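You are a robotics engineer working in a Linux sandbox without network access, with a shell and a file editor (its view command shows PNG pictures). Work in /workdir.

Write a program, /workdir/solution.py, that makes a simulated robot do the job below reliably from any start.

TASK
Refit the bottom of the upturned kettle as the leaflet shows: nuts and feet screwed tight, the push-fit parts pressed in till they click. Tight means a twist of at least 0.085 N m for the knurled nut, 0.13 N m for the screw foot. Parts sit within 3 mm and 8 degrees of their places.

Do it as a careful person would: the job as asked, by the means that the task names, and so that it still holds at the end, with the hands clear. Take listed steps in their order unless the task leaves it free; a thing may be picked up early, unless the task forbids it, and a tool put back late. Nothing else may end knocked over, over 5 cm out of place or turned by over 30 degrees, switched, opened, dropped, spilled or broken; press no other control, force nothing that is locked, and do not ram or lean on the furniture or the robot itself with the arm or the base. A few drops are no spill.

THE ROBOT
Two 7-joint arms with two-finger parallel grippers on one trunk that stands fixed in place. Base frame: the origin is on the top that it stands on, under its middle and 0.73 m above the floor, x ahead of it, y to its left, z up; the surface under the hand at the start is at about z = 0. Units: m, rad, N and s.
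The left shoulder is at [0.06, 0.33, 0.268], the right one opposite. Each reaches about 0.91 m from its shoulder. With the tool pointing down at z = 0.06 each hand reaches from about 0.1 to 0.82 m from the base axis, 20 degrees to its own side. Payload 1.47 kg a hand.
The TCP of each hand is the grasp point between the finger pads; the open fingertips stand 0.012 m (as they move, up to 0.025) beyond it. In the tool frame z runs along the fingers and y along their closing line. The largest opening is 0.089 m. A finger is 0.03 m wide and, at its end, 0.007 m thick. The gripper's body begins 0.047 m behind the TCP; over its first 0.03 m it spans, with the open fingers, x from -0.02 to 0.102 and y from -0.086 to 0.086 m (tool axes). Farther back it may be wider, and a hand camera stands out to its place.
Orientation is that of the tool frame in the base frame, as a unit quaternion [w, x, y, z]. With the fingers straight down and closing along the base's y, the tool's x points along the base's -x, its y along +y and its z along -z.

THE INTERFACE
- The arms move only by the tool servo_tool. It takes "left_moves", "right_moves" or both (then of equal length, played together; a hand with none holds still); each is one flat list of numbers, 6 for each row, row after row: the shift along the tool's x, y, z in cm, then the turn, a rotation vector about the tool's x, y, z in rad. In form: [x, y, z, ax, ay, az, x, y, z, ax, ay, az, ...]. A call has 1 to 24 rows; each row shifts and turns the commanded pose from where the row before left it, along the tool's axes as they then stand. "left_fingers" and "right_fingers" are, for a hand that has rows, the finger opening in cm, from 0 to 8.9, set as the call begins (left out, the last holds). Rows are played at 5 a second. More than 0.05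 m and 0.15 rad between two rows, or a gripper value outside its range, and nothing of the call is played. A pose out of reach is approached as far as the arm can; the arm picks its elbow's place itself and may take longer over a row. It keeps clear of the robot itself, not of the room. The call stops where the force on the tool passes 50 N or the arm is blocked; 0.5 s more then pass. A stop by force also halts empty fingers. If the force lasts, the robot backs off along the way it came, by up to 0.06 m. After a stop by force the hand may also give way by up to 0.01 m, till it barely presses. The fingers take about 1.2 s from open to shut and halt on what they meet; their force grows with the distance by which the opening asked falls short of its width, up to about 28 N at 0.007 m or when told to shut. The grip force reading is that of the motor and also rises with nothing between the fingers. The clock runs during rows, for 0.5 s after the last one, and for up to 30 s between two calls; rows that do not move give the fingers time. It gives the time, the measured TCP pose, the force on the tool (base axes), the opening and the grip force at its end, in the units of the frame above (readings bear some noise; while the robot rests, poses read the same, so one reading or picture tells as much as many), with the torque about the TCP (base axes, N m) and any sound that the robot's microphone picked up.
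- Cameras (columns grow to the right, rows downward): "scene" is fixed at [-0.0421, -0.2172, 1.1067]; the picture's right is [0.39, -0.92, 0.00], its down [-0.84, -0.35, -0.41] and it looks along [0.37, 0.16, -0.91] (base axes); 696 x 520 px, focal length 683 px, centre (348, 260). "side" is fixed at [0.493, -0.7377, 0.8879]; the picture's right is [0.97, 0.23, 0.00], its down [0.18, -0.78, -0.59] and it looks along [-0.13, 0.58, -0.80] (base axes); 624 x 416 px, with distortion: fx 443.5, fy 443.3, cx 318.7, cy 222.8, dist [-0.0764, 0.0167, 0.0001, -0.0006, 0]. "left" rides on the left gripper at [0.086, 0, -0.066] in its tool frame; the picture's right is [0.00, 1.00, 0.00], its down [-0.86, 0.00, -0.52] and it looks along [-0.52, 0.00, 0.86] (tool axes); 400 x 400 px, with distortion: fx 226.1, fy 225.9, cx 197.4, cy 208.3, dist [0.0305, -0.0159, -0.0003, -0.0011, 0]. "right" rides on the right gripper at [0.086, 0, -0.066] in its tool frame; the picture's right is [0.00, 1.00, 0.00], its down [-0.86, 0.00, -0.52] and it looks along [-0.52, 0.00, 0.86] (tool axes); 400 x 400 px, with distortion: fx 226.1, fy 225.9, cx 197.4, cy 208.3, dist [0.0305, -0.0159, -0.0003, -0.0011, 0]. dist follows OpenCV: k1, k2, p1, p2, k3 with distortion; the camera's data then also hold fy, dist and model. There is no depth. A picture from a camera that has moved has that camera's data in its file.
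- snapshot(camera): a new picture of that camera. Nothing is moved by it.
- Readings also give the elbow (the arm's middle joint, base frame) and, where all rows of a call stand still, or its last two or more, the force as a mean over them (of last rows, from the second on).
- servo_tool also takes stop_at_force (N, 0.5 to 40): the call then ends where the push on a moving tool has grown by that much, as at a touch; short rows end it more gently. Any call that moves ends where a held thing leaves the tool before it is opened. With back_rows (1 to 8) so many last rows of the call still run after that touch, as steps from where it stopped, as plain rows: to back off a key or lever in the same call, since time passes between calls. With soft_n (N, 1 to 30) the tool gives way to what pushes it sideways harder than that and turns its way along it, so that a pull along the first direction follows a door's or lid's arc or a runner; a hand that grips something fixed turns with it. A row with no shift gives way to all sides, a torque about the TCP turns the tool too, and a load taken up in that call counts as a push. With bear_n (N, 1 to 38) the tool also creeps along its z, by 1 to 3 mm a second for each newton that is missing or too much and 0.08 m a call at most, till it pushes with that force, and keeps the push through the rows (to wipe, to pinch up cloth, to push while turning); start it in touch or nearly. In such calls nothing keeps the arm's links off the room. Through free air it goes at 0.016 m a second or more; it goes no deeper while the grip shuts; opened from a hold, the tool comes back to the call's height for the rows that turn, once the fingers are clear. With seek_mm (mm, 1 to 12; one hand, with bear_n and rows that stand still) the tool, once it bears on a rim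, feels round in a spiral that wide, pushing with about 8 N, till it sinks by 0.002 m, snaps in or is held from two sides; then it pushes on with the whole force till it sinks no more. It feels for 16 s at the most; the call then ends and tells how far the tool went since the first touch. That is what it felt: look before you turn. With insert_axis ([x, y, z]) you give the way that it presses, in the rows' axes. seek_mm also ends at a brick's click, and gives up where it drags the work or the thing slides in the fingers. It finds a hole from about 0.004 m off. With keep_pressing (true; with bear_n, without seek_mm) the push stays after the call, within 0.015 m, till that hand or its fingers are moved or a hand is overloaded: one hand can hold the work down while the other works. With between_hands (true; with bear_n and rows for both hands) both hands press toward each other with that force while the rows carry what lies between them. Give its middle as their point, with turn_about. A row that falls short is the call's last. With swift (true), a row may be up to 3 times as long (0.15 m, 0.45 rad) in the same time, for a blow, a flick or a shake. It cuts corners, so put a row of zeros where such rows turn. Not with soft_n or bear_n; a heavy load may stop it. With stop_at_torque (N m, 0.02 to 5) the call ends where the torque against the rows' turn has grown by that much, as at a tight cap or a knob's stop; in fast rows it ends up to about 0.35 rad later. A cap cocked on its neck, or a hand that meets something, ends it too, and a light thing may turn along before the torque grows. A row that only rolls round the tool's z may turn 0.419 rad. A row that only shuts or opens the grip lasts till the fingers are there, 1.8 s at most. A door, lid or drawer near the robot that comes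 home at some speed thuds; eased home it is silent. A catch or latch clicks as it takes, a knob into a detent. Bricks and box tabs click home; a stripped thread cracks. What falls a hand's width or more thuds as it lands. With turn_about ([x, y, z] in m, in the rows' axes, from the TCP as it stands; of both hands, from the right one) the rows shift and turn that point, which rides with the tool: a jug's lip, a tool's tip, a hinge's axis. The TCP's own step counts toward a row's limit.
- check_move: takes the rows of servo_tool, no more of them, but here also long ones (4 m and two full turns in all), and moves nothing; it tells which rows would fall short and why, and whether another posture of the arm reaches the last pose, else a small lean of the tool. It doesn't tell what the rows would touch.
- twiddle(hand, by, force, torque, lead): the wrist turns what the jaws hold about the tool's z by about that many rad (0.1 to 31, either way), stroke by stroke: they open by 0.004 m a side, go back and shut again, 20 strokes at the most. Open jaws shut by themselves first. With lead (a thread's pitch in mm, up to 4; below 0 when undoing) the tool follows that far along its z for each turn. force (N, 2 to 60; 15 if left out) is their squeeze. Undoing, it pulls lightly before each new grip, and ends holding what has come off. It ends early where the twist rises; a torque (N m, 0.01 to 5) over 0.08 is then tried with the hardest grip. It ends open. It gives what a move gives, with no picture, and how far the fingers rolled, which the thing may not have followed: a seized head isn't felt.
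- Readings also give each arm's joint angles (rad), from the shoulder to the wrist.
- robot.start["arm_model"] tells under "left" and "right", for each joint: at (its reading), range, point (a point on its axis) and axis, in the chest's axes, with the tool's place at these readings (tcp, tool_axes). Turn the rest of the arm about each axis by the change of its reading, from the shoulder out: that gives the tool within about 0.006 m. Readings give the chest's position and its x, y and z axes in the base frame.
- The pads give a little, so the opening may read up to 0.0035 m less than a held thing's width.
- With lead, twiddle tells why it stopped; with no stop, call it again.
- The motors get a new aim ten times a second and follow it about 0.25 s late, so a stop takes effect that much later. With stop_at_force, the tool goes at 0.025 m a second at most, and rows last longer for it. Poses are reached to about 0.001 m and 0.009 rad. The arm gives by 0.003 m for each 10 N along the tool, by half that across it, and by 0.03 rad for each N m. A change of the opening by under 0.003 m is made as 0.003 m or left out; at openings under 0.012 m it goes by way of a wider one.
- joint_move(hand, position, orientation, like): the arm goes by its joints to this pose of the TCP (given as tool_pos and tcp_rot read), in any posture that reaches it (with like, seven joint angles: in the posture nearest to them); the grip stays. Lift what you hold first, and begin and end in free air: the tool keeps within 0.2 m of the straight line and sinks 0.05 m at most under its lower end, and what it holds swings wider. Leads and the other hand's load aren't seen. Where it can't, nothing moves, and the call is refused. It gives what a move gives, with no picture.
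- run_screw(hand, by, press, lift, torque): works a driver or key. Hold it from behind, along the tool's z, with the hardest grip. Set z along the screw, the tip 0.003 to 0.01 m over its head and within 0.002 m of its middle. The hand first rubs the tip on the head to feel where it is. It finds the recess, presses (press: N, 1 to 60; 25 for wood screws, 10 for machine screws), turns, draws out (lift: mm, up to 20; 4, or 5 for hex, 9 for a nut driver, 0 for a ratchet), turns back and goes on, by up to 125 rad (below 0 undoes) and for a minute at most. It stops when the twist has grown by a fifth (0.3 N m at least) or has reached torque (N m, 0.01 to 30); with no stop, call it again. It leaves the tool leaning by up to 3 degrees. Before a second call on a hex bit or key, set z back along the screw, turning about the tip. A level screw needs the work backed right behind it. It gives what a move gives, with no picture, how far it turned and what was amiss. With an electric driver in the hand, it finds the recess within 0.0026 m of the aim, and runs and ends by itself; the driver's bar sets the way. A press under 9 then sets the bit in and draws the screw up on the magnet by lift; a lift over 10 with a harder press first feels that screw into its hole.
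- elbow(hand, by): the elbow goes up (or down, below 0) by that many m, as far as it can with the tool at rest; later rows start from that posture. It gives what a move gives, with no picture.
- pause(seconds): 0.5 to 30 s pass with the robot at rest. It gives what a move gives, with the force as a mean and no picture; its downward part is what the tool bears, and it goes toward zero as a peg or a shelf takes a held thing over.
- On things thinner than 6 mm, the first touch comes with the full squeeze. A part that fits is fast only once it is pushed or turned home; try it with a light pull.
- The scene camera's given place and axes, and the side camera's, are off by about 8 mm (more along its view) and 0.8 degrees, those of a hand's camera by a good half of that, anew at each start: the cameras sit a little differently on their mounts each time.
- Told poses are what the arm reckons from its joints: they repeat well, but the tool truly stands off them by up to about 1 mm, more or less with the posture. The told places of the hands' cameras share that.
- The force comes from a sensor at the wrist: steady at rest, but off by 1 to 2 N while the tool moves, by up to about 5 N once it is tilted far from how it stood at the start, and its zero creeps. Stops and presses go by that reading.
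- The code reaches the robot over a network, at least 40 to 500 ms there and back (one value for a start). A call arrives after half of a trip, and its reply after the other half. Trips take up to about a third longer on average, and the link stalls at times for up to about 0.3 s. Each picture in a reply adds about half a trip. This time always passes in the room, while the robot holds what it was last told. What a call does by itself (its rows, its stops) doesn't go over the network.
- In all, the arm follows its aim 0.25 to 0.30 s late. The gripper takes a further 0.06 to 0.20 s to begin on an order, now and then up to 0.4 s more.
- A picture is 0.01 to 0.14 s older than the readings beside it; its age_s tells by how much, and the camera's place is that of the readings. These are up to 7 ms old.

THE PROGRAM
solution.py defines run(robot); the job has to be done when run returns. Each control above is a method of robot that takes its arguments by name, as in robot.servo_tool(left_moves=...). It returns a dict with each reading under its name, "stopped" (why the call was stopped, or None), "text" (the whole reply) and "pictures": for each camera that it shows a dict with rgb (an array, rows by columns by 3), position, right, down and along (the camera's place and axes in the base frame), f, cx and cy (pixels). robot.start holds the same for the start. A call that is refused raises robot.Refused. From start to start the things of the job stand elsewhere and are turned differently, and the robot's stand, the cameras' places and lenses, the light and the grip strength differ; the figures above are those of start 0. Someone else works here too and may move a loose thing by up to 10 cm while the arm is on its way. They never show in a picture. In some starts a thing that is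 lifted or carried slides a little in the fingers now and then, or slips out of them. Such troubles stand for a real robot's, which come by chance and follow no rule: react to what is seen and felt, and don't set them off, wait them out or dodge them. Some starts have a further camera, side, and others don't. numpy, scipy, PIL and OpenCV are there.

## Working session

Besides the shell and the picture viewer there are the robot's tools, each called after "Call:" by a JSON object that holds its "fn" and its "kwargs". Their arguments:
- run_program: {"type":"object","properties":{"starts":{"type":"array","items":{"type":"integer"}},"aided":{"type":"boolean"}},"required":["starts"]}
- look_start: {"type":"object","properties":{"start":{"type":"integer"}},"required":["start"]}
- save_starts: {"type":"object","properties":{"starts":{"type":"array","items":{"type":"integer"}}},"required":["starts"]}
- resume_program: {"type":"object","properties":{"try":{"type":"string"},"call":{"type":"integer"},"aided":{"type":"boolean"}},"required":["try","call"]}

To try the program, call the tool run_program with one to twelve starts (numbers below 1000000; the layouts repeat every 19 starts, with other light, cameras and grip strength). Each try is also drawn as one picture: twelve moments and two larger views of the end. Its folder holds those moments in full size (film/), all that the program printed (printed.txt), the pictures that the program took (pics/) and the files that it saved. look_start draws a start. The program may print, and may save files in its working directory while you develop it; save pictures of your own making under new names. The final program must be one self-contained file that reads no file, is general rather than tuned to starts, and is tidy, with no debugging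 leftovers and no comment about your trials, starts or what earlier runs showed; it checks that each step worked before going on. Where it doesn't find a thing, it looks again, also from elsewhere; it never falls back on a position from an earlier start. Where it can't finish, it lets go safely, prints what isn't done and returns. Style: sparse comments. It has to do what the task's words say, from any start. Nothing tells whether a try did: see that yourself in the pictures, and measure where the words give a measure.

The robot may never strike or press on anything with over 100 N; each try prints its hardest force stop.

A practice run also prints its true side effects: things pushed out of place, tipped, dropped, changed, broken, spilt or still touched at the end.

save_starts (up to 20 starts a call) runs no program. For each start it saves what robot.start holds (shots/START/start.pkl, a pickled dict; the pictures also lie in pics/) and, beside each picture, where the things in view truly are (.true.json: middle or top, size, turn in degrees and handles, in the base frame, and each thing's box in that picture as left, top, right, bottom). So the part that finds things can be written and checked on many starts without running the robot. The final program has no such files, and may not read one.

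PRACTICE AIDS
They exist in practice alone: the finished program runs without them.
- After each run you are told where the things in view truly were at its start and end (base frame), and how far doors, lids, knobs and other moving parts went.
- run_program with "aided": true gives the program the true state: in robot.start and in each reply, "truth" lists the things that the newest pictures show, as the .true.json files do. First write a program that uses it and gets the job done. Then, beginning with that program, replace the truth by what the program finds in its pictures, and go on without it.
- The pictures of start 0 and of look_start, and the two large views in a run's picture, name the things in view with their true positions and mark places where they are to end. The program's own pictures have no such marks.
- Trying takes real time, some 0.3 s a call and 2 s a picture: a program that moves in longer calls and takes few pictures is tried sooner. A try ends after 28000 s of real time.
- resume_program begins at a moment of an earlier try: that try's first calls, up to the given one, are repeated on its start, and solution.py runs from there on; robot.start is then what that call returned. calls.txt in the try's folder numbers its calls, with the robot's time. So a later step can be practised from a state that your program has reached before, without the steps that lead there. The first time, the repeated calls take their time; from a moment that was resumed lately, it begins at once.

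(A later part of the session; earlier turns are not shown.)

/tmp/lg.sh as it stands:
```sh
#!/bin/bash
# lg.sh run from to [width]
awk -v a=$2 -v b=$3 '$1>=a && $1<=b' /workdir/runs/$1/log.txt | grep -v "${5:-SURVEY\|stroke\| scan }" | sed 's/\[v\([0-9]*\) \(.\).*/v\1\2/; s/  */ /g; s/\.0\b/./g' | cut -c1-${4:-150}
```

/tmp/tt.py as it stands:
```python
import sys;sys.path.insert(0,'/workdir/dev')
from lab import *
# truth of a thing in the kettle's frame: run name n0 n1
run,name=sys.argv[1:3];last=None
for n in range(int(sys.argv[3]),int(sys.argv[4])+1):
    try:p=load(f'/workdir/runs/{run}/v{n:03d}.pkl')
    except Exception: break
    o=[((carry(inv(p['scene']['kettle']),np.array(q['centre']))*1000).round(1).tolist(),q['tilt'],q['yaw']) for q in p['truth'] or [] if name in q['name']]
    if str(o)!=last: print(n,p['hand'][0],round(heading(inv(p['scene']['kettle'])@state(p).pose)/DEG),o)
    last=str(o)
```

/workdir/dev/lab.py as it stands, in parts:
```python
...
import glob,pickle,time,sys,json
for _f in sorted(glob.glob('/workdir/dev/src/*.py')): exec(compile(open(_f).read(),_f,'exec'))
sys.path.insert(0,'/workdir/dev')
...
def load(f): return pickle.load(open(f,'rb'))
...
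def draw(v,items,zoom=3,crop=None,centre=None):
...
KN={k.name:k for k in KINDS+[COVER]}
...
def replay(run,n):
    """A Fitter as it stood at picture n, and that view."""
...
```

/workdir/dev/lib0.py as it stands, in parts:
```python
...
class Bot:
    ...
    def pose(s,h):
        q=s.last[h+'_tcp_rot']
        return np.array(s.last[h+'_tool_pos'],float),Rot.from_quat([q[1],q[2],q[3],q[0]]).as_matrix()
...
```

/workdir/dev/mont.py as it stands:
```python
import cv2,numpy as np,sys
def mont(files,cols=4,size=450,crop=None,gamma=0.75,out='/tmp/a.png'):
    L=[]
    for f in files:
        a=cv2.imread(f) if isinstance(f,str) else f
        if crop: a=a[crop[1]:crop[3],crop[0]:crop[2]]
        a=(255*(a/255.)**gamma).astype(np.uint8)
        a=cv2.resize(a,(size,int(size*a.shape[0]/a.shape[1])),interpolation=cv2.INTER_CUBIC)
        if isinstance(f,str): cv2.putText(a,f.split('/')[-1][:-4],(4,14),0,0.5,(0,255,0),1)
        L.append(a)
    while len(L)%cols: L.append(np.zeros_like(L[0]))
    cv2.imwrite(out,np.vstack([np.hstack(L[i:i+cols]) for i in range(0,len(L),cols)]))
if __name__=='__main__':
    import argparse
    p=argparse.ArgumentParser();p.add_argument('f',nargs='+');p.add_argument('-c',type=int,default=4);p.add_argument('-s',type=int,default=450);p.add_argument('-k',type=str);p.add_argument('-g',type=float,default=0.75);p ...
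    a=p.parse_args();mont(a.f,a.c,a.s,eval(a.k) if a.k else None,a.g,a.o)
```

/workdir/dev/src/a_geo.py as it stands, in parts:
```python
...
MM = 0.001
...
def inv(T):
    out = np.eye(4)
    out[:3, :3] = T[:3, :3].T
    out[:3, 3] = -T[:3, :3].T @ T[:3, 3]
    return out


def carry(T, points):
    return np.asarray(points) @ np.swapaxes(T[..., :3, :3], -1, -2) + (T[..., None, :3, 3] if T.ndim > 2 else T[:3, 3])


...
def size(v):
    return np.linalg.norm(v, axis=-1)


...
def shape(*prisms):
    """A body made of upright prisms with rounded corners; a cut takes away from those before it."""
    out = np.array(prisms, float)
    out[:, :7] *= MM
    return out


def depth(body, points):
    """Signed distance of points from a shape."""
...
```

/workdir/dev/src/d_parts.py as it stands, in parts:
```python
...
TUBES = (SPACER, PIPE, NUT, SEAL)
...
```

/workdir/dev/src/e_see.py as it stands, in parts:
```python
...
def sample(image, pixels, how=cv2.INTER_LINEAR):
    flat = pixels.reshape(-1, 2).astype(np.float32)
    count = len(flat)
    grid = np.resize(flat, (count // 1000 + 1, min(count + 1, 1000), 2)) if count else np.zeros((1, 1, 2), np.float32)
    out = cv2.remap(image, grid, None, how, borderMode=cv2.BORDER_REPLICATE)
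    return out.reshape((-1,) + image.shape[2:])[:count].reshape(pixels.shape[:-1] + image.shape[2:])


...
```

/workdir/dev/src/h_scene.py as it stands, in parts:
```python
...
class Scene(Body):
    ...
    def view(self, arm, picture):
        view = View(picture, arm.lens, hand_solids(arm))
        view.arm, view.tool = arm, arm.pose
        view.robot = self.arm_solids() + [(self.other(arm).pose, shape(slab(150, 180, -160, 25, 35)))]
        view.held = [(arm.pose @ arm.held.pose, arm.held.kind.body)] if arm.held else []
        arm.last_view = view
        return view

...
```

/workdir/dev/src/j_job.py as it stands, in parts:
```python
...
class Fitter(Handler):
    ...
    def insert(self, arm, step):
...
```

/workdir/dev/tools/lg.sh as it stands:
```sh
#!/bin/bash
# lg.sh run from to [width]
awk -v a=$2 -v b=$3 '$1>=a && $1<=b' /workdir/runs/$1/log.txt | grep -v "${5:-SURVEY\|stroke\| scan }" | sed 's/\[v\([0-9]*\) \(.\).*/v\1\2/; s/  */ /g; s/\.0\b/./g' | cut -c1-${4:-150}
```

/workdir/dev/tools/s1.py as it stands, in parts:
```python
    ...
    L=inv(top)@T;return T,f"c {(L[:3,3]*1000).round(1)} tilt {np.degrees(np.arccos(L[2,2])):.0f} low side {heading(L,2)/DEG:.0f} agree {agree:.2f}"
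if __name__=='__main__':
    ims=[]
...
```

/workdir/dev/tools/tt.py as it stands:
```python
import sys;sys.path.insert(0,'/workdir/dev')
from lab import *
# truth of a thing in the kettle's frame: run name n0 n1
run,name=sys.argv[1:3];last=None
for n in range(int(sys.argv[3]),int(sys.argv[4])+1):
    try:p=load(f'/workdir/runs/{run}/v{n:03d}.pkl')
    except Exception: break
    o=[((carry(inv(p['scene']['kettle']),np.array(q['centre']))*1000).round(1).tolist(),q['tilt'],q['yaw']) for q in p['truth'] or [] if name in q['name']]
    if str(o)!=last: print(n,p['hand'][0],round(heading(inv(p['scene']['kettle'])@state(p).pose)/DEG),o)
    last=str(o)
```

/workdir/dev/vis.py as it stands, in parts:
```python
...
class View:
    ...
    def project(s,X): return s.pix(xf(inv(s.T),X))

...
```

```bash
cd /workdir && grep -n "^def depth" -A16 dev/src/a_geo.py; cat > /tmp/b2.py <<'E'
import sys;sys.path.insert(0,'/workdir/dev')
from lab import *
def misfit(view, kind, pose, place, reach=0.019):
    half = int(reach * view.focus[0] / size(place - view.pose[:3, 3]))
    offsets = np.dstack(np.meshgrid(*[np.arange(-half, half + 1)] * 2))
    pixels = view.project(place).round() + offsets
    rays = view.rays(pixels).reshape(*pixels.shape[:2], 3) @ pose[:3, :3]
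    points = carry(inv(pose), view.pose[:3, 3]) + 0 * rays
    for _ in range(30):
        left = depth(kind.body, points)
        points += rays * np.minimum(left, 0.2)[..., None]
    hit = left < 0.1 * MM
    normal = np.dstack([depth(kind.body, points + 1e-5 * e) - depth(kind.body, points) for e in np.eye(3)]) * 1e5
    face = 2 * np.argmin([np.abs(depth(prism[None], points)) for prism in kind.body], 0) + (np.abs(normal[..., 2]) > 0.7)
    layers = [hit * (face == i) * shade for i in np.unique(face[hit]) for shade in (1, normal[..., 0], normal[..., 1])]
    layers += [~hit * slope * shade for shade in (1, *[cv2.GaussianBlur(1.0 * hit, (0, 0), s*half) for s in (.12, .3)]) for slope in (1, *offsets.T / half)]
    weight = sample(np.float32(view.clear), pixels).reshape(-1,1)
    A = np.dstack([cv2.GaussianBlur(np.float32(layer), (0, 0), 1.2) for layer in layers]).reshape(-1, len(layers)) * weight
    seen = sample(view.soft, pixels).reshape(-1, 3) * weight
    r = (seen - A @ np.linalg.lstsq(A, seen, rcond=1e-4)[0]).reshape(rays.shape).astype(np.float32)
    h = r - cv2.GaussianBlur(r,(0,0),2.5)
    return np.log(np.sqrt((r**2).mean())), np.log(np.abs(r).mean()), np.log(np.sqrt((h**2).mean())), np.log(np.abs(h).mean())
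if __name__=='__main__':
    D=[s for f in sorted(glob.glob('/tmp/bm/0*.pkl')) for s in load(f)];out=[];t0=time.time()
    for run,n,q,rated,clear in D:
        b,v=replay(run,n);v.clear=np.unpackbits(clear).reshape(400,400)
        place=carry(rated[0][1],KN[rated[0][0]].middle)
        out.append((run,n,q,[(*r,misfit(v,KN[r[0]],r[1],place)) for r in rated]))
    pickle.dump(out,open('/tmp/bm/all.pkl','wb'));print(len(out),time.time()-t0)
E
cat > /tmp/b3.py <<'E'
import sys;sys.path.insert(0,'/workdir/dev')
from lab import *
import collections
D=load('/tmp/bm/all.pkl')
def right(q,k,T):
    t=np.degrees(np.arccos(np.clip(T[2,2],-1,1)));d=abs(t-q['tilt'])
    if KN[k] in TUBES: d=min(d,abs(180-t-q['tilt']))
    return k==q['name'] and d<30
def ev(we,wh,wv,wm,j,show=False):
    M=[];none=0
    for run,n,q,R in D:
        most=max(1,*[r[4] for r in R]);s=np.array([we*r[2]+wh*r[3]+wv*r[4]/most-wm*r[5][j] for r in R]);ok=np.array([right(q,r[0],r[1]) for r in R])
        if not ok.any():
            none+=1
            if show: print('NONE',run,n,q['name'],q['tilt'],[(r[0][:6],round(r[1][2,2])) for r in R])
            continue
        if ok.all(): continue
        m=s[ok].max()-s[~ok].max();M.append(m)
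        if show and m<.05: r=R[np.where(ok,-9,s).argmax()];print(run,n,q['name'],q['tilt'],'vs',r[0],round(r[1][2,2]),round(m,2))
    M=np.array(M);print((we,wh,wv,wm,j),len(M),'none',none,'wrong',(M<0).sum(),(np.percentile(M,[0,2,10])/np.median(M)).round(2),np.median(M).round(2))
if __name__=='__main__':
    print(collections.Counter((q['name'][:9],round(q['tilt']/90)) for _,_,q,_ in D))
    ev(1,1,.6,0,0,True)
    for j in range(4): ev(0,0,0,1,j);ev(1,1,.6,1,j);ev(1,0,.6,1,j);ev(1,1,.6,.5,j)
E
python3 /tmp/b2.py && python3 /tmp/b3.py
```

```text
99:def depth(body, points):
100-    """Signed distance of points from a shape."""
101-    px, py, pz = points[..., 0], points[..., 1], points[..., 2]
102-    out = np.full(px.shape, 9.0)
103-    for x, y, hx, hy, r, z0, z1, cut in body:
104-        if hx == hy == r:
105-            side = np.hypot(px - x, py - y) - r
106-        else:
107-            a, b = np.abs(px - x) - hx + r, np.abs(py - y) - hy + r
108-            side = np.hypot(np.maximum(a, 0), np.maximum(b, 0)) + np.minimum(np.maximum(a, b), 0) - r
109-        end = np.maximum(z0 - pz, pz - z1)
110-        d = np.hypot(np.maximum(side, 0), np.maximum(end, 0)) + np.minimum(np.maximum(side, end), 0)
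111-        out = np.maximum(out, -d) if cut else np.minimum(out, d)
112-    return out
113-
114-
115-def bounds(body):
433 42.35038995742798
Counter({('screw foo', 0): 59, ('knurled n', 0): 45, ('blue link', 1): 35, ('pilot lig', 1): 34, ('ceramic s', 0): 32, ('red link', 1): 28, ('screw foo', 1): 28, ('ceramic s', 1): 28, ('switch pa', 0): 27, ('knurled n', 1): 18, ('thermal c', 0): 17, ('switch pa', 1): 14, ('thermal c', 1): 14, ('switch pa', 2): 9, ('vent cap', 1): 9, ('blue link', 0): 7, ('red link', 0): 7, ('pilot lig', 0): 7, ('screw foo', 2): 7, ('vent cap', 0): 5, ('knurled n', 2): 3})
040_start80 39 blue link 90 vs blue link 1 0.04
040_start80 67 pilot light 91 vs pilot light 1 0.03
040_start80 143 screw foot 90 vs screw foot 1 0.05
040_start80 152 screw foot 90 vs screw foot 1 -0.03
040_start84 150 switch paddle 180 vs switch paddle 1 0.04
041_start100 90 screw foot 90 vs screw foot 1 -0.02
041_start100 108 screw foot 90 vs screw foot 1 -0.03
041_start100 153 screw foot 90 vs screw foot 1 0.01
041_start104 146 screw foot 90 vs screw foot 1 -0.23
041_start104 174 vent cap 91 vs vent cap 1 -0.05
041_start104 185 vent cap 0 vs vent cap -1 0.04
041_start105 28 thermal cut-out 93 vs thermal cut-out 1 -0.19
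041_start105 101 knurled nut 90 vs knurled nut 1 0.01
041_start105 112 switch paddle 90 vs red link 1 -0.06
041_start107 89 screw foot 90 vs screw foot 1 -0.09
041_start107 169 screw foot 90 vs screw foot 1 -0.18
041_start109 23 thermal cut-out 0 vs thermal cut-out 0 -0.0
041_start109 25 thermal cut-out 0 vs thermal cut-out 0 -0.06
041_start109 300 thermal cut-out 93 vs knurled nut 0 -0.26
041_start109 326 vent cap 91 vs vent cap -1 -0.01
041_start109 326 thermal cut-out 93 vs thermal cut-out 1 0.04
041_start109 340 thermal cut-out 93 vs thermal cut-out 1 -0.18
041_start109 367 knurled nut 90 vs knurled nut 1 -0.07
041_start109 388 screw foot 90 vs screw foot 1 -0.06
NONE 041_start96 265 thermal cut-out 93 [('knurle', 1), ('knurle', 0), ('knurle', 0)]
041_start96 451 switch paddle 90 vs switch paddle 1 -0.15
041_start96 456 switch paddle 90 vs switch paddle 1 -0.1
041_start96 461 switch paddle 90 vs switch paddle 1 -0.05
041_start96 462 switch paddle 90 vs red link 1 -0.16
041_start96 467 switch paddle 180 vs switch paddle 1 -0.02
(1, 1, 0.6, 0, 0) 408 none 1 wrong 21 [-1.09 -0.35  0.32] 0.24
(0, 0, 0, 1, 0) 408 none 1 wrong 41 [-1.44 -0.67  0.02] 0.29
(1, 1, 0.6, 1, 0) 408 none 1 wrong 10 [-0.58 -0.06  0.35] 0.59
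(1, 0, 0.6, 1, 0) 408 none 1 wrong 10 [-0.51 -0.12  0.26] 0.56
(1, 1, 0.6, 0.5, 0) 408 none 1 wrong 13 [-0.62 -0.12  0.38] 0.42
(0, 0, 0, 1, 1) 408 none 1 wrong 44 [-1.11 -0.67 -0.02] 0.22
(1, 1, 0.6, 1, 1) 408 none 1 wrong 12 [-0.57 -0.05  0.33] 0.54
(1, 0, 0.6, 1, 1) 408 none 1 wrong 13 [-0.62 -0.07  0.24] 0.5
(1, 1, 0.6, 0.5, 1) 408 none 1 wrong 14 [-0.62 -0.14  0.35] 0.4
(0, 0, 0, 1, 2) 408 none 1 wrong 18 [-1.03 -0.33  0.19] 0.33
(1, 1, 0.6, 1, 2) 408 none 1 wrong 11 [-0.56 -0.09  0.35] 0.6
(1, 0, 0.6, 1, 2) 408 none 1 wrong 11 [-0.51 -0.07  0.3 ] 0.55
(1, 1, 0.6, 0.5, 2) 408 none 1 wrong 14 [-0.66 -0.2   0.39] 0.42
(0, 0, 0, 1, 3) 408 none 1 wrong 17 [-1.03 -0.1   0.24] 0.29
(1, 1, 0.6, 1, 3) 408 none 1 wrong 11 [-0.55 -0.13  0.39] 0.57
(1, 0, 0.6, 1, 3) 408 none 1 wrong 11 [-0.37 -0.03  0.36] 0.52
(1, 1, 0.6, 0.5, 3) 408 none 1 wrong 14 [-0.66 -0.21  0.4 ] 0.41
```

```bash
cd /workdir && cat > /tmp/b4.py <<'E'
import sys;sys.path.insert(0,'/tmp')
from b3 import *
ims=[];we,wh,wv,wm,j=eval(sys.argv[1])
for run,n,q,R in D:
    most=max(1,*[r[4] for r in R]);s=np.array([we*r[2]+wh*r[3]+wv*r[4]/most-wm*r[5][j] for r in R]);ok=np.array([right(q,r[0],r[1]) for r in R])
    if ok.any() and not ok.all() and s[ok].max()-s[~ok].max()<float(sys.argv[2]):
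        b,v=replay(run,n);c=v.project(carry(R[0][1],KN[R[0][0]].middle))
        for i in (np.where(ok,s,-9).argmax(),np.where(ok,-9,s).argmax()):
            r=R[i];im=draw(v,[(r[1],KN[r[0]].body)],4,50,c).copy();cv2.putText(im,f"{run[9:]}/{n} {r[0][-4:]}{r[1][2,2]:.0f}",(2,12),0,.45,(0,0,255));cv2.putText(im,f"{r[2]:.2f} {r[4]/most:.2f} {r[5][j]:.2f}",(2,195),0,.45,(0,0,255));ims.append(im)
mont(ims[:32],8,200,gamma=.7)
E
python3 /tmp/b4.py "1,.5,.6,1.5,3" 0.1
```

```text
(no output)
```

View /tmp/a.png

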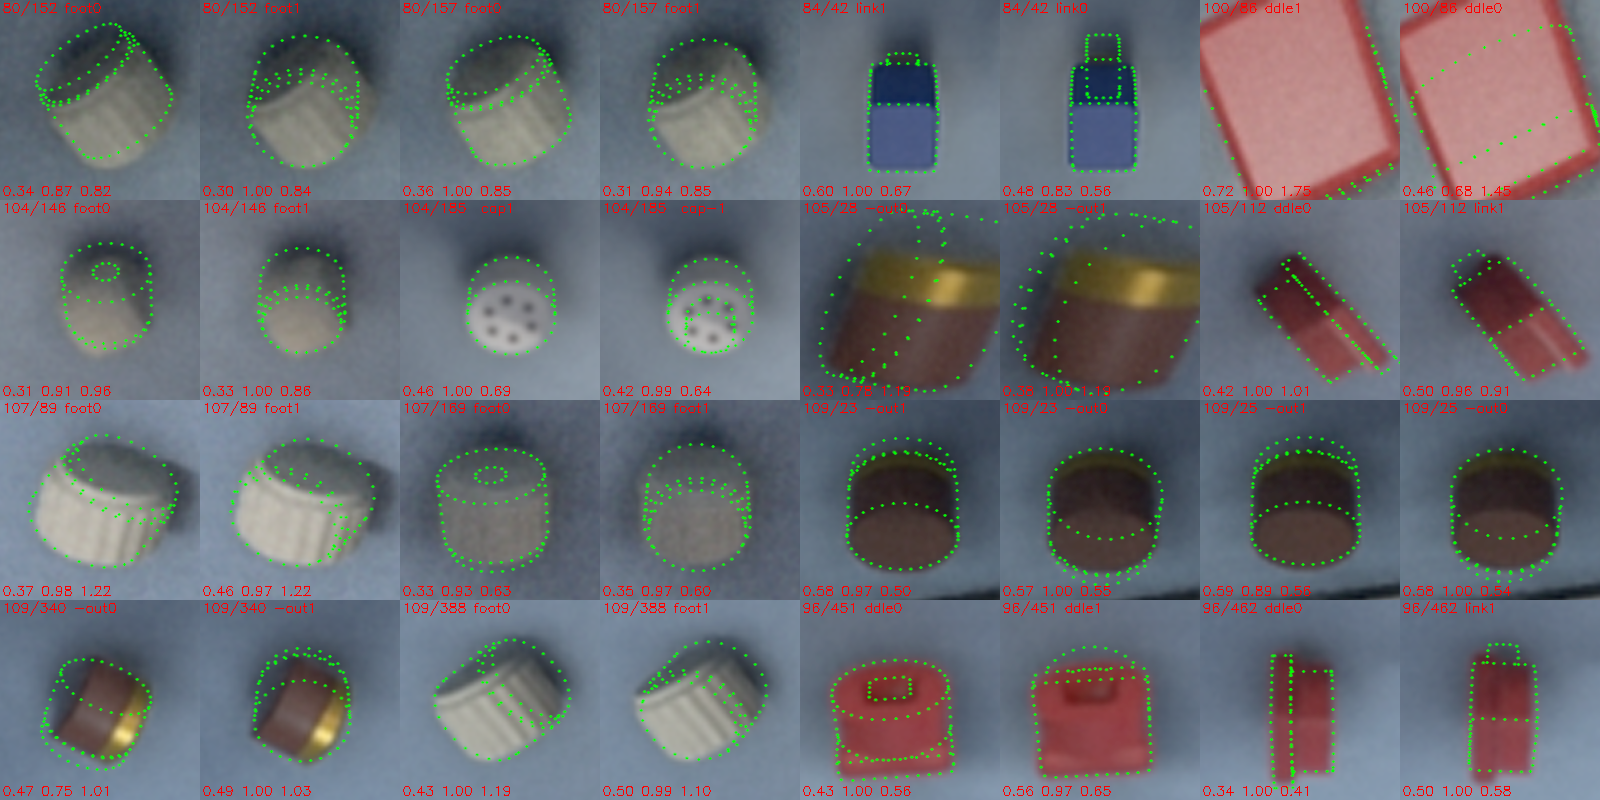

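```bash
cd /workdir && cat > /tmp/b5.py <<'E'
import sys;sys.path.insert(0,'/tmp')
from b3 import *
rows=[]
for run,n,q,R in D:
    if q['name'] not in ('screw foot','thermal cut-out','switch paddle','vent cap','knurled nut','ceramic spacer'): continue
    p=load(f'/workdir/runs/{run}/v{n:03d}.pkl');w=np.array(p['position'])-q['centre'];a=np.degrees(np.arccos(w[2]/size(w)))
    ms=[]
    for we,wh,wv,wm,j in ((1,1,.6,0,0),(1,.5,.6,1.5,3)):
        most=max(1,*[r[4] for r in R]);s=np.array([we*r[2]+wh*r[3]+wv*r[4]/most-wm*r[5][j] for r in R]);ok=np.array([right(q,r[0],r[1]) for r in R])
        ms.append(np.where(ok,s,-9).max()-np.where(ok,-9,s).max())
    rows.append((a,q['tilt']>40,*ms))
rows=np.array(rows)
for ly in 0,1:
  for lo,hi in (0,15),(15,25),(25,33),(33,42),(42,90):
    r=rows[(rows[:,1]==ly)&(rows[:,0]>=lo)&(rows[:,0]<hi)]
    if len(r): print(ly,lo,hi,len(r),'wrong',(r[:,2:]<0).sum(0),'min',r[:,2:].min(0).round(2),'med',np.median(r[:,2:],0).round(2))
E
python3 /tmp/b5.py
```

```text
0 0 15 24 wrong [0 1] min [ 0.15 -0.01] med [0.32 0.61]
0 15 25 18 wrong [0 0] min [0.17 0.25] med [0.27 0.71]
0 25 33 74 wrong [0 1] min [ 0.04 -0.03] med [0.28 0.82]
0 33 42 11 wrong [0 0] min [0.15 0.37] med [0.27 0.98]
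0 42 90 58 wrong [2 1] min [-0.06 -0.09] med [0.22 0.88]
1 0 15 21 wrong [1 0] min [-0.02  0.12] med [0.22 0.76]
1 15 25 6 wrong [0 0] min [0.08 0.47] med [0.15 0.7 ]
1 25 33 38 wrong [10  5] min [-0.19 -0.19] med [0.21 0.53]
1 33 42 15 wrong [3 2] min [-0.09 -0.19] med [0.12 0.52]
1 42 90 50 wrong [6 3] min [-9.98 -9.34] med [0.21 0.48]
```

```bash
cd /workdir && ls runs/041_start107/film | tail -4; awk '$1>2428 && $1<2450' runs/041_start107/calls_dev.txt | sed 's/  */ /g' | cut -c1-150; cat dev/src/f_find.py | sed -n 1,132p
```

```text
08_1571s.png
09_1933s.png
10_2642s.png
11_2953s.png
 2428.2 1391 servo r p [508.2 -93.3 218. ] w 17.6 g 27.8 F [-0.1 0.4 1.4] M [-0.06 0. -0.01] {'right_moves': 1} | None | None
 2431.4 1392 servo r p [511.5 -97.9 221.8] w 17.6 g 28.2 F [ 0.4 -1.6 0.6] M [-0.09 0.04 -0.01] {'stop_at_torque': 0.1, 'right_moves': 9} | stopped in
 2432.4 1393 servo r p [511.3 -97.8 222.1] w 17.6 g 28.2 F [ 0.3 -1.5 0.7] M [-0.13 0.02 -0.01] {'right_moves': 1} | None | None
 2433.8 1394 servo r p [510.8 -98.2 221.9] w 17.6 g 28.1 F [-1.7 -3.2 1.4] M [-0.21 0.14 0.02] {'stop_at_torque': 0.1, 'right_moves': 2} | None | None
 2437.9 1395 servo r p [511.1 -97.1 222.6] w 24.8 g 0.0 F [0.5 0.4 1.3] M [-0.08 0.1 -0.02] {'right_moves': 15, 'right_fingers': 2.46} | None | thud, 
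 2439.2 1396 servo r p [508.7 -95.9 221.5] w 24.8 g 0.0 F [0.4 0.4 1.3] M [-0.07 0.08 -0.02] {'right_moves': 2} | None | None
 2440.5 1397 servo r p [508.1 -96.7 221.4] w 24.8 g 0.1 F [0.5 0.5 1.2] M [-0.09 0.09 -0.02] {'right_moves': 2} | None | None
 2441.8 1398 servo r p [508.1 -96.6 222.4] w 24.8 g 0.1 F [0.6 0.4 1.4] M [-0.08 0.1 -0.03] {'right_moves': 2} | None | None
 2446.3 1399 servo r p [508.9 -96.4 223.1] w 0.0 g 21.8 F [ 1.5 -0.5 5.8] M [-0.1 0.06 -0.02] {'stop_at_torque': 0.1, 'right_moves': 15, 'right_finger
 2448.2 1400 servo r p [508.8 -96.5 222.9] w 12.0 g 0.1 F [0.4 0.2 1.3] M [-0.04 0.07 -0.02] {'right_moves': 1, 'right_fingers': 1.2} | None | None
 2449.3 1401 servo r p [508.4 -96.1 240.6] w 12.0 g 0.0 F [0.4 0.4 1.2] M [-0.08 0.08 -0.01] {'right_moves': 1} | None | None


# ---------------------------------------------------------------- finding the big things

CELL = 2.5 * MM


def level_cells(middle, reach, width, z=0.0):
    """A field of points on a level; rows run along the middle's x, columns along its y."""
    x, y = np.meshgrid(np.arange(-reach, reach, CELL), np.arange(-width, width, CELL), indexing="ij")
    return carry(middle, np.dstack([x, y, np.full_like(x, z)]))


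def grain(view, cells, knee):
    """The edges that a picture shows on a level, as complex numbers with the angle of the slope doubled."""
    pixels = view.project(cells)
    plan = cv2.GaussianBlur(sample(view.soft, pixels), (0, 0), 1)
    slope = np.gradient(plan, axis=0) + 1j * np.gradient(plan, axis=1)
    doubled = (slope ** 2).sum(-1)
    return doubled / (np.abs(doubled) + knee ** 2) * view.holds(pixels)


def spot_circle(view, cells, radius, mask=1):
    """The middle of the most distinct circle on a level, and how distinct it is."""
    field = grain(view, cells, 6.0) * mask
    x, y = np.mgrid[-32:33, -32:33] * CELL
    ring = np.exp(2j * np.arctan2(y, x)) * (np.abs(np.hypot(x, y) - radius) < 0.005)
    votes = cv2.filter2D(field.real.copy(), -1, ring.real.copy()) + cv2.filter2D(field.imag.copy(), -1, ring.imag.copy())
    return cells.reshape(-1, 3)[votes.argmax()], votes.max() / np.abs(ring).sum()


def spot_kettle(view):
    """The kettle's pose from one picture, and how well it fits."""
    pose = at(*spot_circle(view, level_cells(at(0.45), 0.5, 0.5, KETTLE_TOP), 0.07)[0])
    pose = search([view], KETTLE[:2], pose, grid(loose_freedom(view, pose), (0.006, 0.0015), (0.006, 0.0015), (0.02, 0.005)))
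    steps = grid(FLAT[::-1], (0.14, 0.04), (0.003, 0.003), (0.003, 0.003))
    turned = [search([view], KETTLE[2:], pose @ at(yaw=yaw), steps) for yaw in np.arange(20) * 18 * DEG]
    turned.sort(key=lambda T: -edge_scores(view, T[None], *shown_edges(view, KETTLE[2:], T))[0])
    return max((match_kettle(view, T, 0.006) for T in turned[:3]), key=lambda fit: fit[1])


def loose_freedom(view, pose):
    """How a thing may seem shifted to a camera whose place is not known well."""
    towards = view.pose[:3, 3] - pose[:3, 3]
    return np.vstack([FLAT[:2], np.r_[towards / size(towards), 0, 0, 0], FLAT[2]])


def match_kettle(view, pose, span):
    free = loose_freedom(view, pose)
    pose = search([view], KETTLE, pose, grid(free, (span, 0.002), (span, 0.002), (span / 2, 0.007)), every=3)
    pose = search([view], KETTLE, pose, grid(free, (0.002, 0.001), (0.002, 0.001), (0.008, 0.004), (0.025, 0.025)))
    return refine([view], KETTLE, pose, free)[:2]


def fit_lens(views, fits):
    """The camera's true place on the hand, and the kettle's pose, from the kettle as each picture alone shows it."""
    points = np.array([(x, y, z) for x in (-0.05, 0.05) for y in (-0.05, 0.05) for z in (0, 0.02)])
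    shown = [view.project(carry(fit, points)) for view, fit in zip(views, fits)]

    def unpack(v):
        return frame(v[:3], v[3:6]), at(v[6], v[7], KETTLE_TOP, v[8])

    def errors(v):
        lens, kettle = unpack(v)
        off = [view.pixels(carry(inv(view.told @ lens) @ kettle, points)) - pixels for view, pixels in zip(views, shown)]
        return np.r_[np.ravel(off), v[:6] / 0.01]

    lens, kettle = unpack(optimize.least_squares(errors, np.r_[np.zeros(6), fits[0][:2, 3], heading(fits[0])], loss="soft_l1").x)
    for view in views:
        view.pose = view.told @ lens
    return refine(views, KETTLE, kettle, reaches=(2.5, 2, 1.5, 1.5), lens=lens)


def spot_cover(view, clear):
    """The cover's pose on the table, and how well it fits."""
    cells = level_cells(at(*view.on_level(view.centre, 0)[0]), 0.34, 0.34, 0.035)
    middle, distinct = spot_circle(view, cells, 0.0733, sample(np.float32(clear), view.project(cells)))
    pose = at(*middle[:2])
    if distinct < 0.22:
        return pose, 0.0
    sight = np.arctan2(*(middle - view.pose[:3, 3])[1::-1])
    ways = np.c_[at(yaw=sight)[:2, :2].T, np.zeros((2, 4))]
    pose = search([view], COVER.body[:1], pose, grid(ways, (0.048, 0.002), (0.008, 0.002)))
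    pose = refine([view], COVER.body[:1], pose, FLAT[:2])[0]
    points, along = shown_edges(view, COVER.body[[1, 4, 5, 6, 7]] * (1, 1, 1, 1, 1, 0, 0, 0) + (0, 0, 0, 0, 0, 0.035, 0.0351, 0), pose)
    poses = stepped(pose, grid(FLAT[::-1], (np.pi, 0.02), (0.001, 0.001), (0.001, 0.001)))
    pose = poses[edge_scores(view, poses, points, along).argmax()]
    return refine([view], COVER.body, pose)[:2]


def spot_leaflet(views, masks):
    """The pose of the leaflet's lower edge: its face covers most of what is less blue than the table."""
    maps = []
    for view, clear in zip(views, masks):
        warmth = np.log(cv2.GaussianBlur(view.rgb, (0, 0), 1.5) + 6) @ np.float32([0.15, 0.85, -1])
        maps.append(np.float32(np.clip((warmth - np.percentile(warmth[:240], 35)) / 0.05 - 1.6, -1, 1) * clear))
    pose = at(0.55)
    for count, spans in (9, [(0.3, 0.03), (0.5, 0.03), (1.3, 0.1)]), (24, [(0.035, 0.007), (0.035, 0.007), (0.1, 0.025)]):
        shares = (np.arange(count) + 0.5) / count
        face = np.array([(0, 0.43 * (y - 0.5), 0.305 * z) for y in shares for z in shares])
        poses, scores = stepped(pose, grid(FLAT, *spans)), 0
        for view, warm in zip(views, maps):
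            seen = inv(view.pose) @ poses @ LEAFLET_LEAN
            local = carry(seen, face)
            pixels = view.pixels(local)
            area = np.abs((seen[:, :3, 0] * seen[:, :3, 3]).sum(1, keepdims=True)) / np.maximum(local[..., 2], 0.25) ** 3
            scores = scores + (sample(warm, pixels) * view.holds(pixels) * area).sum(1)
        pose = poses[scores.argmax()]
    pose = search(views, LEAFLET, pose @ LEAFLET_LEAN, grid(FLAT, (0.015, 0.003), (0.036, 0.004), (0.12, 0.015)))
    return pose @ inv(LEAFLET_LEAN)


def spot_walls(views, masks, leaflet):
    """The feet of the walls behind and beside the leaflet, x pointing into them."""
    walls = []
    for middle, width in (at(0.3), 0.7), (at(-0.25, 0.4, yaw=np.pi / 2), 0.4), (at(-0.25, -0.4, yaw=-np.pi / 2), 0.4):
        cells = level_cells(leaflet @ middle, 0.16, width)
        fields = np.zeros((2,) + cells.shape[:2], np.float32)
        for view, mask in zip(views, masks):
            pixels = view.project(cells)
            clear = sample(np.float32(mask), pixels) * view.holds(pixels)
            fields += [clear * grain(view, cells, 2.5).real, clear]
        found = []
        for yaw in np.arange(-4, 4.1, 0.5) * DEG:
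            shear = np.float32([[1, 0, 0], [yaw, 1, -yaw * cells.shape[1] / 2]])
            line, count = (ndimage.uniform_filter1d(cv2.warpAffine(a, shear, a.shape[::-1]).sum(1), 5) for a in fields)
            line = line / (count + 60)
            row = np.argmax(line > 0.8 * line.max())
            found.append((line.max(), leaflet @ middle @ at(row * CELL - 0.16, yaw=yaw)))
        walls.append(max(found, key=lambda wall: wall[0]))
    note("WALLS", [(round(float(s), 2), w[:2, 3].round(3), round(heading(w) / DEG, 1)) for s, w in walls])  # DEV
    return [pose for strength, pose in walls if strength > 0.3]
```

```bash
cd /workdir && /tmp/lg.sh 041_start107 2370 2447 170 "SURVEY\| scan " | sed 's/screw foot/ft/g' | tail -22;  awk '$1>2415 && $1<2429' runs/041_start107/calls_dev.txt | sed 's/  */ /g' | cut -c1-150
```

```text
 2372.6 1369 pick width 17.6 of 18.6 off [-0.04 0.5 0.16]
 2373.9 1371 v170r
 2380.9 1376 v171r
 2380.9 1376 kettle [456.18 -68.44] -91.31 0.72
 2384.3 1379 v172r
 2384.3 1379 kettle [456.17 -67.98] -91.04 0.69
 2390.2 1383 over [ 0.26 0.2 12.4 ]
 2391.8 1384 down [0.26 0.5 9.4 ] limit 6.4
 2409.3 1385 SEEK [-0.24 -0. 9.1 ] 
 2424.9 1388 STOPPED stopped in row 3 (right hand): it sank and bears again, or is held from two sides; the commanded pose is now the measured one [0.433, 0.129, 0.056, 1
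 2424.9 1388 SEEK [-0.34 6.2 0.1 ] ): it sank and bears again, or is held fro
 2428.2 1391 arc -130 190 height 0.5
 2431.4 1392 stroke False 0.39 twist 0. w 17.6 [-0.1 -1.9 -0.4] True
 2432.4 1393 stroke True 0.4 twist 0. w 17.6 [-0.2 -1.8 -0.3] False
 2433.8 1394 stroke False 0.53 twist 0.03 w 17.6 [-2.2 -3.5 0.4] False
 2437.9 1395 HEARD thud, thud
 2446.3 1399 stroke False 1.42 twist 0. w 0. [ 1. -0.8 4.8] False
 2446.3 1399 TROUBLE the ft slipped out
 2424.9 1388 servo r p [508.1 -93.3 217.6] w 17.6 g 28.0 F [-0.6 0.2 2.1] M [-0.04 0.01 -0.01] {'bear_n': 6, 'seek_mm': 3, 'right_moves': 3} | stopped
 2426.0 1389 servo r p [508.3 -93.3 217.6] w 17.6 g 27.6 F [-1.6 -0.5 5.1] M [-0.05 0.04 -0.01] {'right_moves': 1} | None | None
 2427.1 1390 servo r p [508.3 -93.2 217.5] w 17.6 g 28.1 F [-0.9 -0.2 4. ] M [-0.04 0.02 -0.01] {'right_moves': 1} | None | None
 2428.2 1391 servo r p [508.2 -93.3 218. ] w 17.6 g 27.8 F [-0.1 0.4 1.4] M [-0.06 0. -0.01] {'right_moves': 1} | None | None
```

```bash
cd /workdir && python3 /tmp/tt.py 041_start107 "screw foot" 169 172; python3 dev/tools/seeks.py '04[01]_*' | cut -c1-170 | tail -50
```

```text
169 r 91 [([293.0, -91.3, -145.7], 90, -92.0), ([-60.9, 0.8, 42.3], 0, -151.0)]
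170 r 91 [([294.0, -90.3, -145.7], 90, -90.0), ([-60.9, 0.8, 42.3], 0, -151.0)]
171 r 150 [([28.1, 54.5, 93.3], 90, -31.0), ([-60.9, 0.8, 42.3], 0, -151.0)]
172 r 150 [([28.3, 54.5, 64.3], 90, -32.0), ([-60.5, 0.4, 42.3], 0, -151.0)]
040:84 pilot light v74 d5.2 S(1.9,-1.4)4.5 c1:-1.2
040:85 pilot light v67 d5.3 S(1.6,0.2)4.4 c1:-2.7
040:87 pilot light v68 d5.3 S(1.9,-0.9)3.7 c1:0.7
040:89 pilot light v74 d5.7 S(1.1,-0.4)3.6 c1:-1.2
041:104 pilot light v101 d5.4 S(0.7,1.5)4.1 c1:-4.2
041:105 pilot light v126 d5.1 S(1.3,-0.5)4.4 c1:-5.0
041:109 pilot light v386 d6.1 S(0.6,-0.2)4.8 c1:-4.7
041:110 pilot light v141 d5.4 S(2.3,-0.6)4.4 c0:-3.6 t4.8 tp0.68
041:107 red link v97 d3.3 S(0.8,0.6)0.4 c1:-0.7
040:76 screw foot v115 d8.2 S(-2.5,0.2)4.9
040:78 screw foot v117 d7.5 S(1.2,0.9)4.8
040:78 screw foot v125 d7.7 S(-2.2,-0.6)4.8
040:79 screw foot v149 d8.0 S(0.8,0.3)5.2
040:79 screw foot v159 d9.0 S(-1.4,-0.8)4.2
040:79 screw foot v167 d9.0 S(-1.4,-0.7)4.8
040:80 screw foot v131 d9.2 S(1.8,1.2)9.2 S(-0.4,1.8)9.0 S(0.1,2.6)9.2 T
040:80 screw foot v155 d9.3 S(0.9,0.5)8.9 S(-0.5,1.2)7.4 S(0.7,1.5)8.1 T
040:80 screw foot v160 d9.3 S(0.1,-0.7)9.0 S(-1.6,1.7)8.4 S(0.2,9.0)2.8 T
040:83 screw foot v130 d7.8 S(0.4,-1.2)5.0
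040:85 screw foot v132 d8.5 S(-3.2,-0.4)5.0
040:92 screw foot v126 d7.4 S(-0.6,0.2)4.9
040:93 screw foot v119 d7.9 S(-0.2,0.3)4.6
041:100 screw foot v203 d7.7 S(-0.3,0.8)4.8
041:104 screw foot v154 d7.6 S(-0.1,-1.3)4.7
041:104 screw foot v162 d7.9 S(0.2,-0.9)4.8
041:107 screw foot v172 d9.4 S(-0.2,-0.0)9.1 S(-0.3,6.2)0.1 T
041:110 screw foot v211 d8.2 S(-0.2,-0.5)5.0
041:96 screw foot v432 d9.3 S(-2.3,0.8)5.0
041:96 screw foot v444 d7.8 S(1.0,-0.0)4.6
041:96 screw foot v449 d8.4 S(-0.2,-1.0)4.7
040:79 switch arm v132 d5.6 S(-0.1,-1.4)4.0 S(-0.5,0.5)3.9 S(-4.7,-1.8)3.8 T
041:104 switch paddle v172 d5.9 S(0.7,-1.6)1.7 c1:-1.0
041:96 switch paddle v454 d5.8 S(-5.7,-3.1)5.9 T
041:96 switch paddle v459 d6.1 S(-0.3,0.1)6.0 S(-1.4,-0.1)5.6 S(0.1,-2.0)5.8 T
040:79 thermal cut-out v39 d1.7 S(-0.1,0.2)1.6 S(-4.8,1.1)1.9 S(-5.4,1.4)2.2 T
040:79 vent cap v179 d4.7 S(-0.1,-0.2)4.6 c1:3.4
ceramic spacer 40 [-0.9 -0.1  0.6 22.3 22.7]
thermal cut-out 21 [-0.9 -0.7 -0.3  0.4  1.7]
blue link 20 [0.4 0.5 0.7 1.6 2.2]
red link 20 [-0.1  0.3  0.6  1.3  3.3]
steam pipe 20 [-1.  -0.7  3.   8.7  9.6]
pilot light 20 [4.1 4.2 5.2 5.7 6.3]
kettle control 23 [-0.8 -0.8 -0.6  6.2 11.3]
knurled nut 36 [2.  3.2 3.7 4.1 6.2]
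coupler seal 18 [23.6 24.  24.4 24.8 27. ]
switch arm 18 [0.3 0.5 0.6 3.4 5.6]
bottom cover 18 [ 0.   0.   0.4  1.4 17.1]
screw foot 50 [0.1 4.8 5.1 9.  9.4]
switch paddle 16 [1.1 1.1 1.4 5.8 6.1]
vent cap 14 [1.1 1.2 1.5 3.5 4.7]
```

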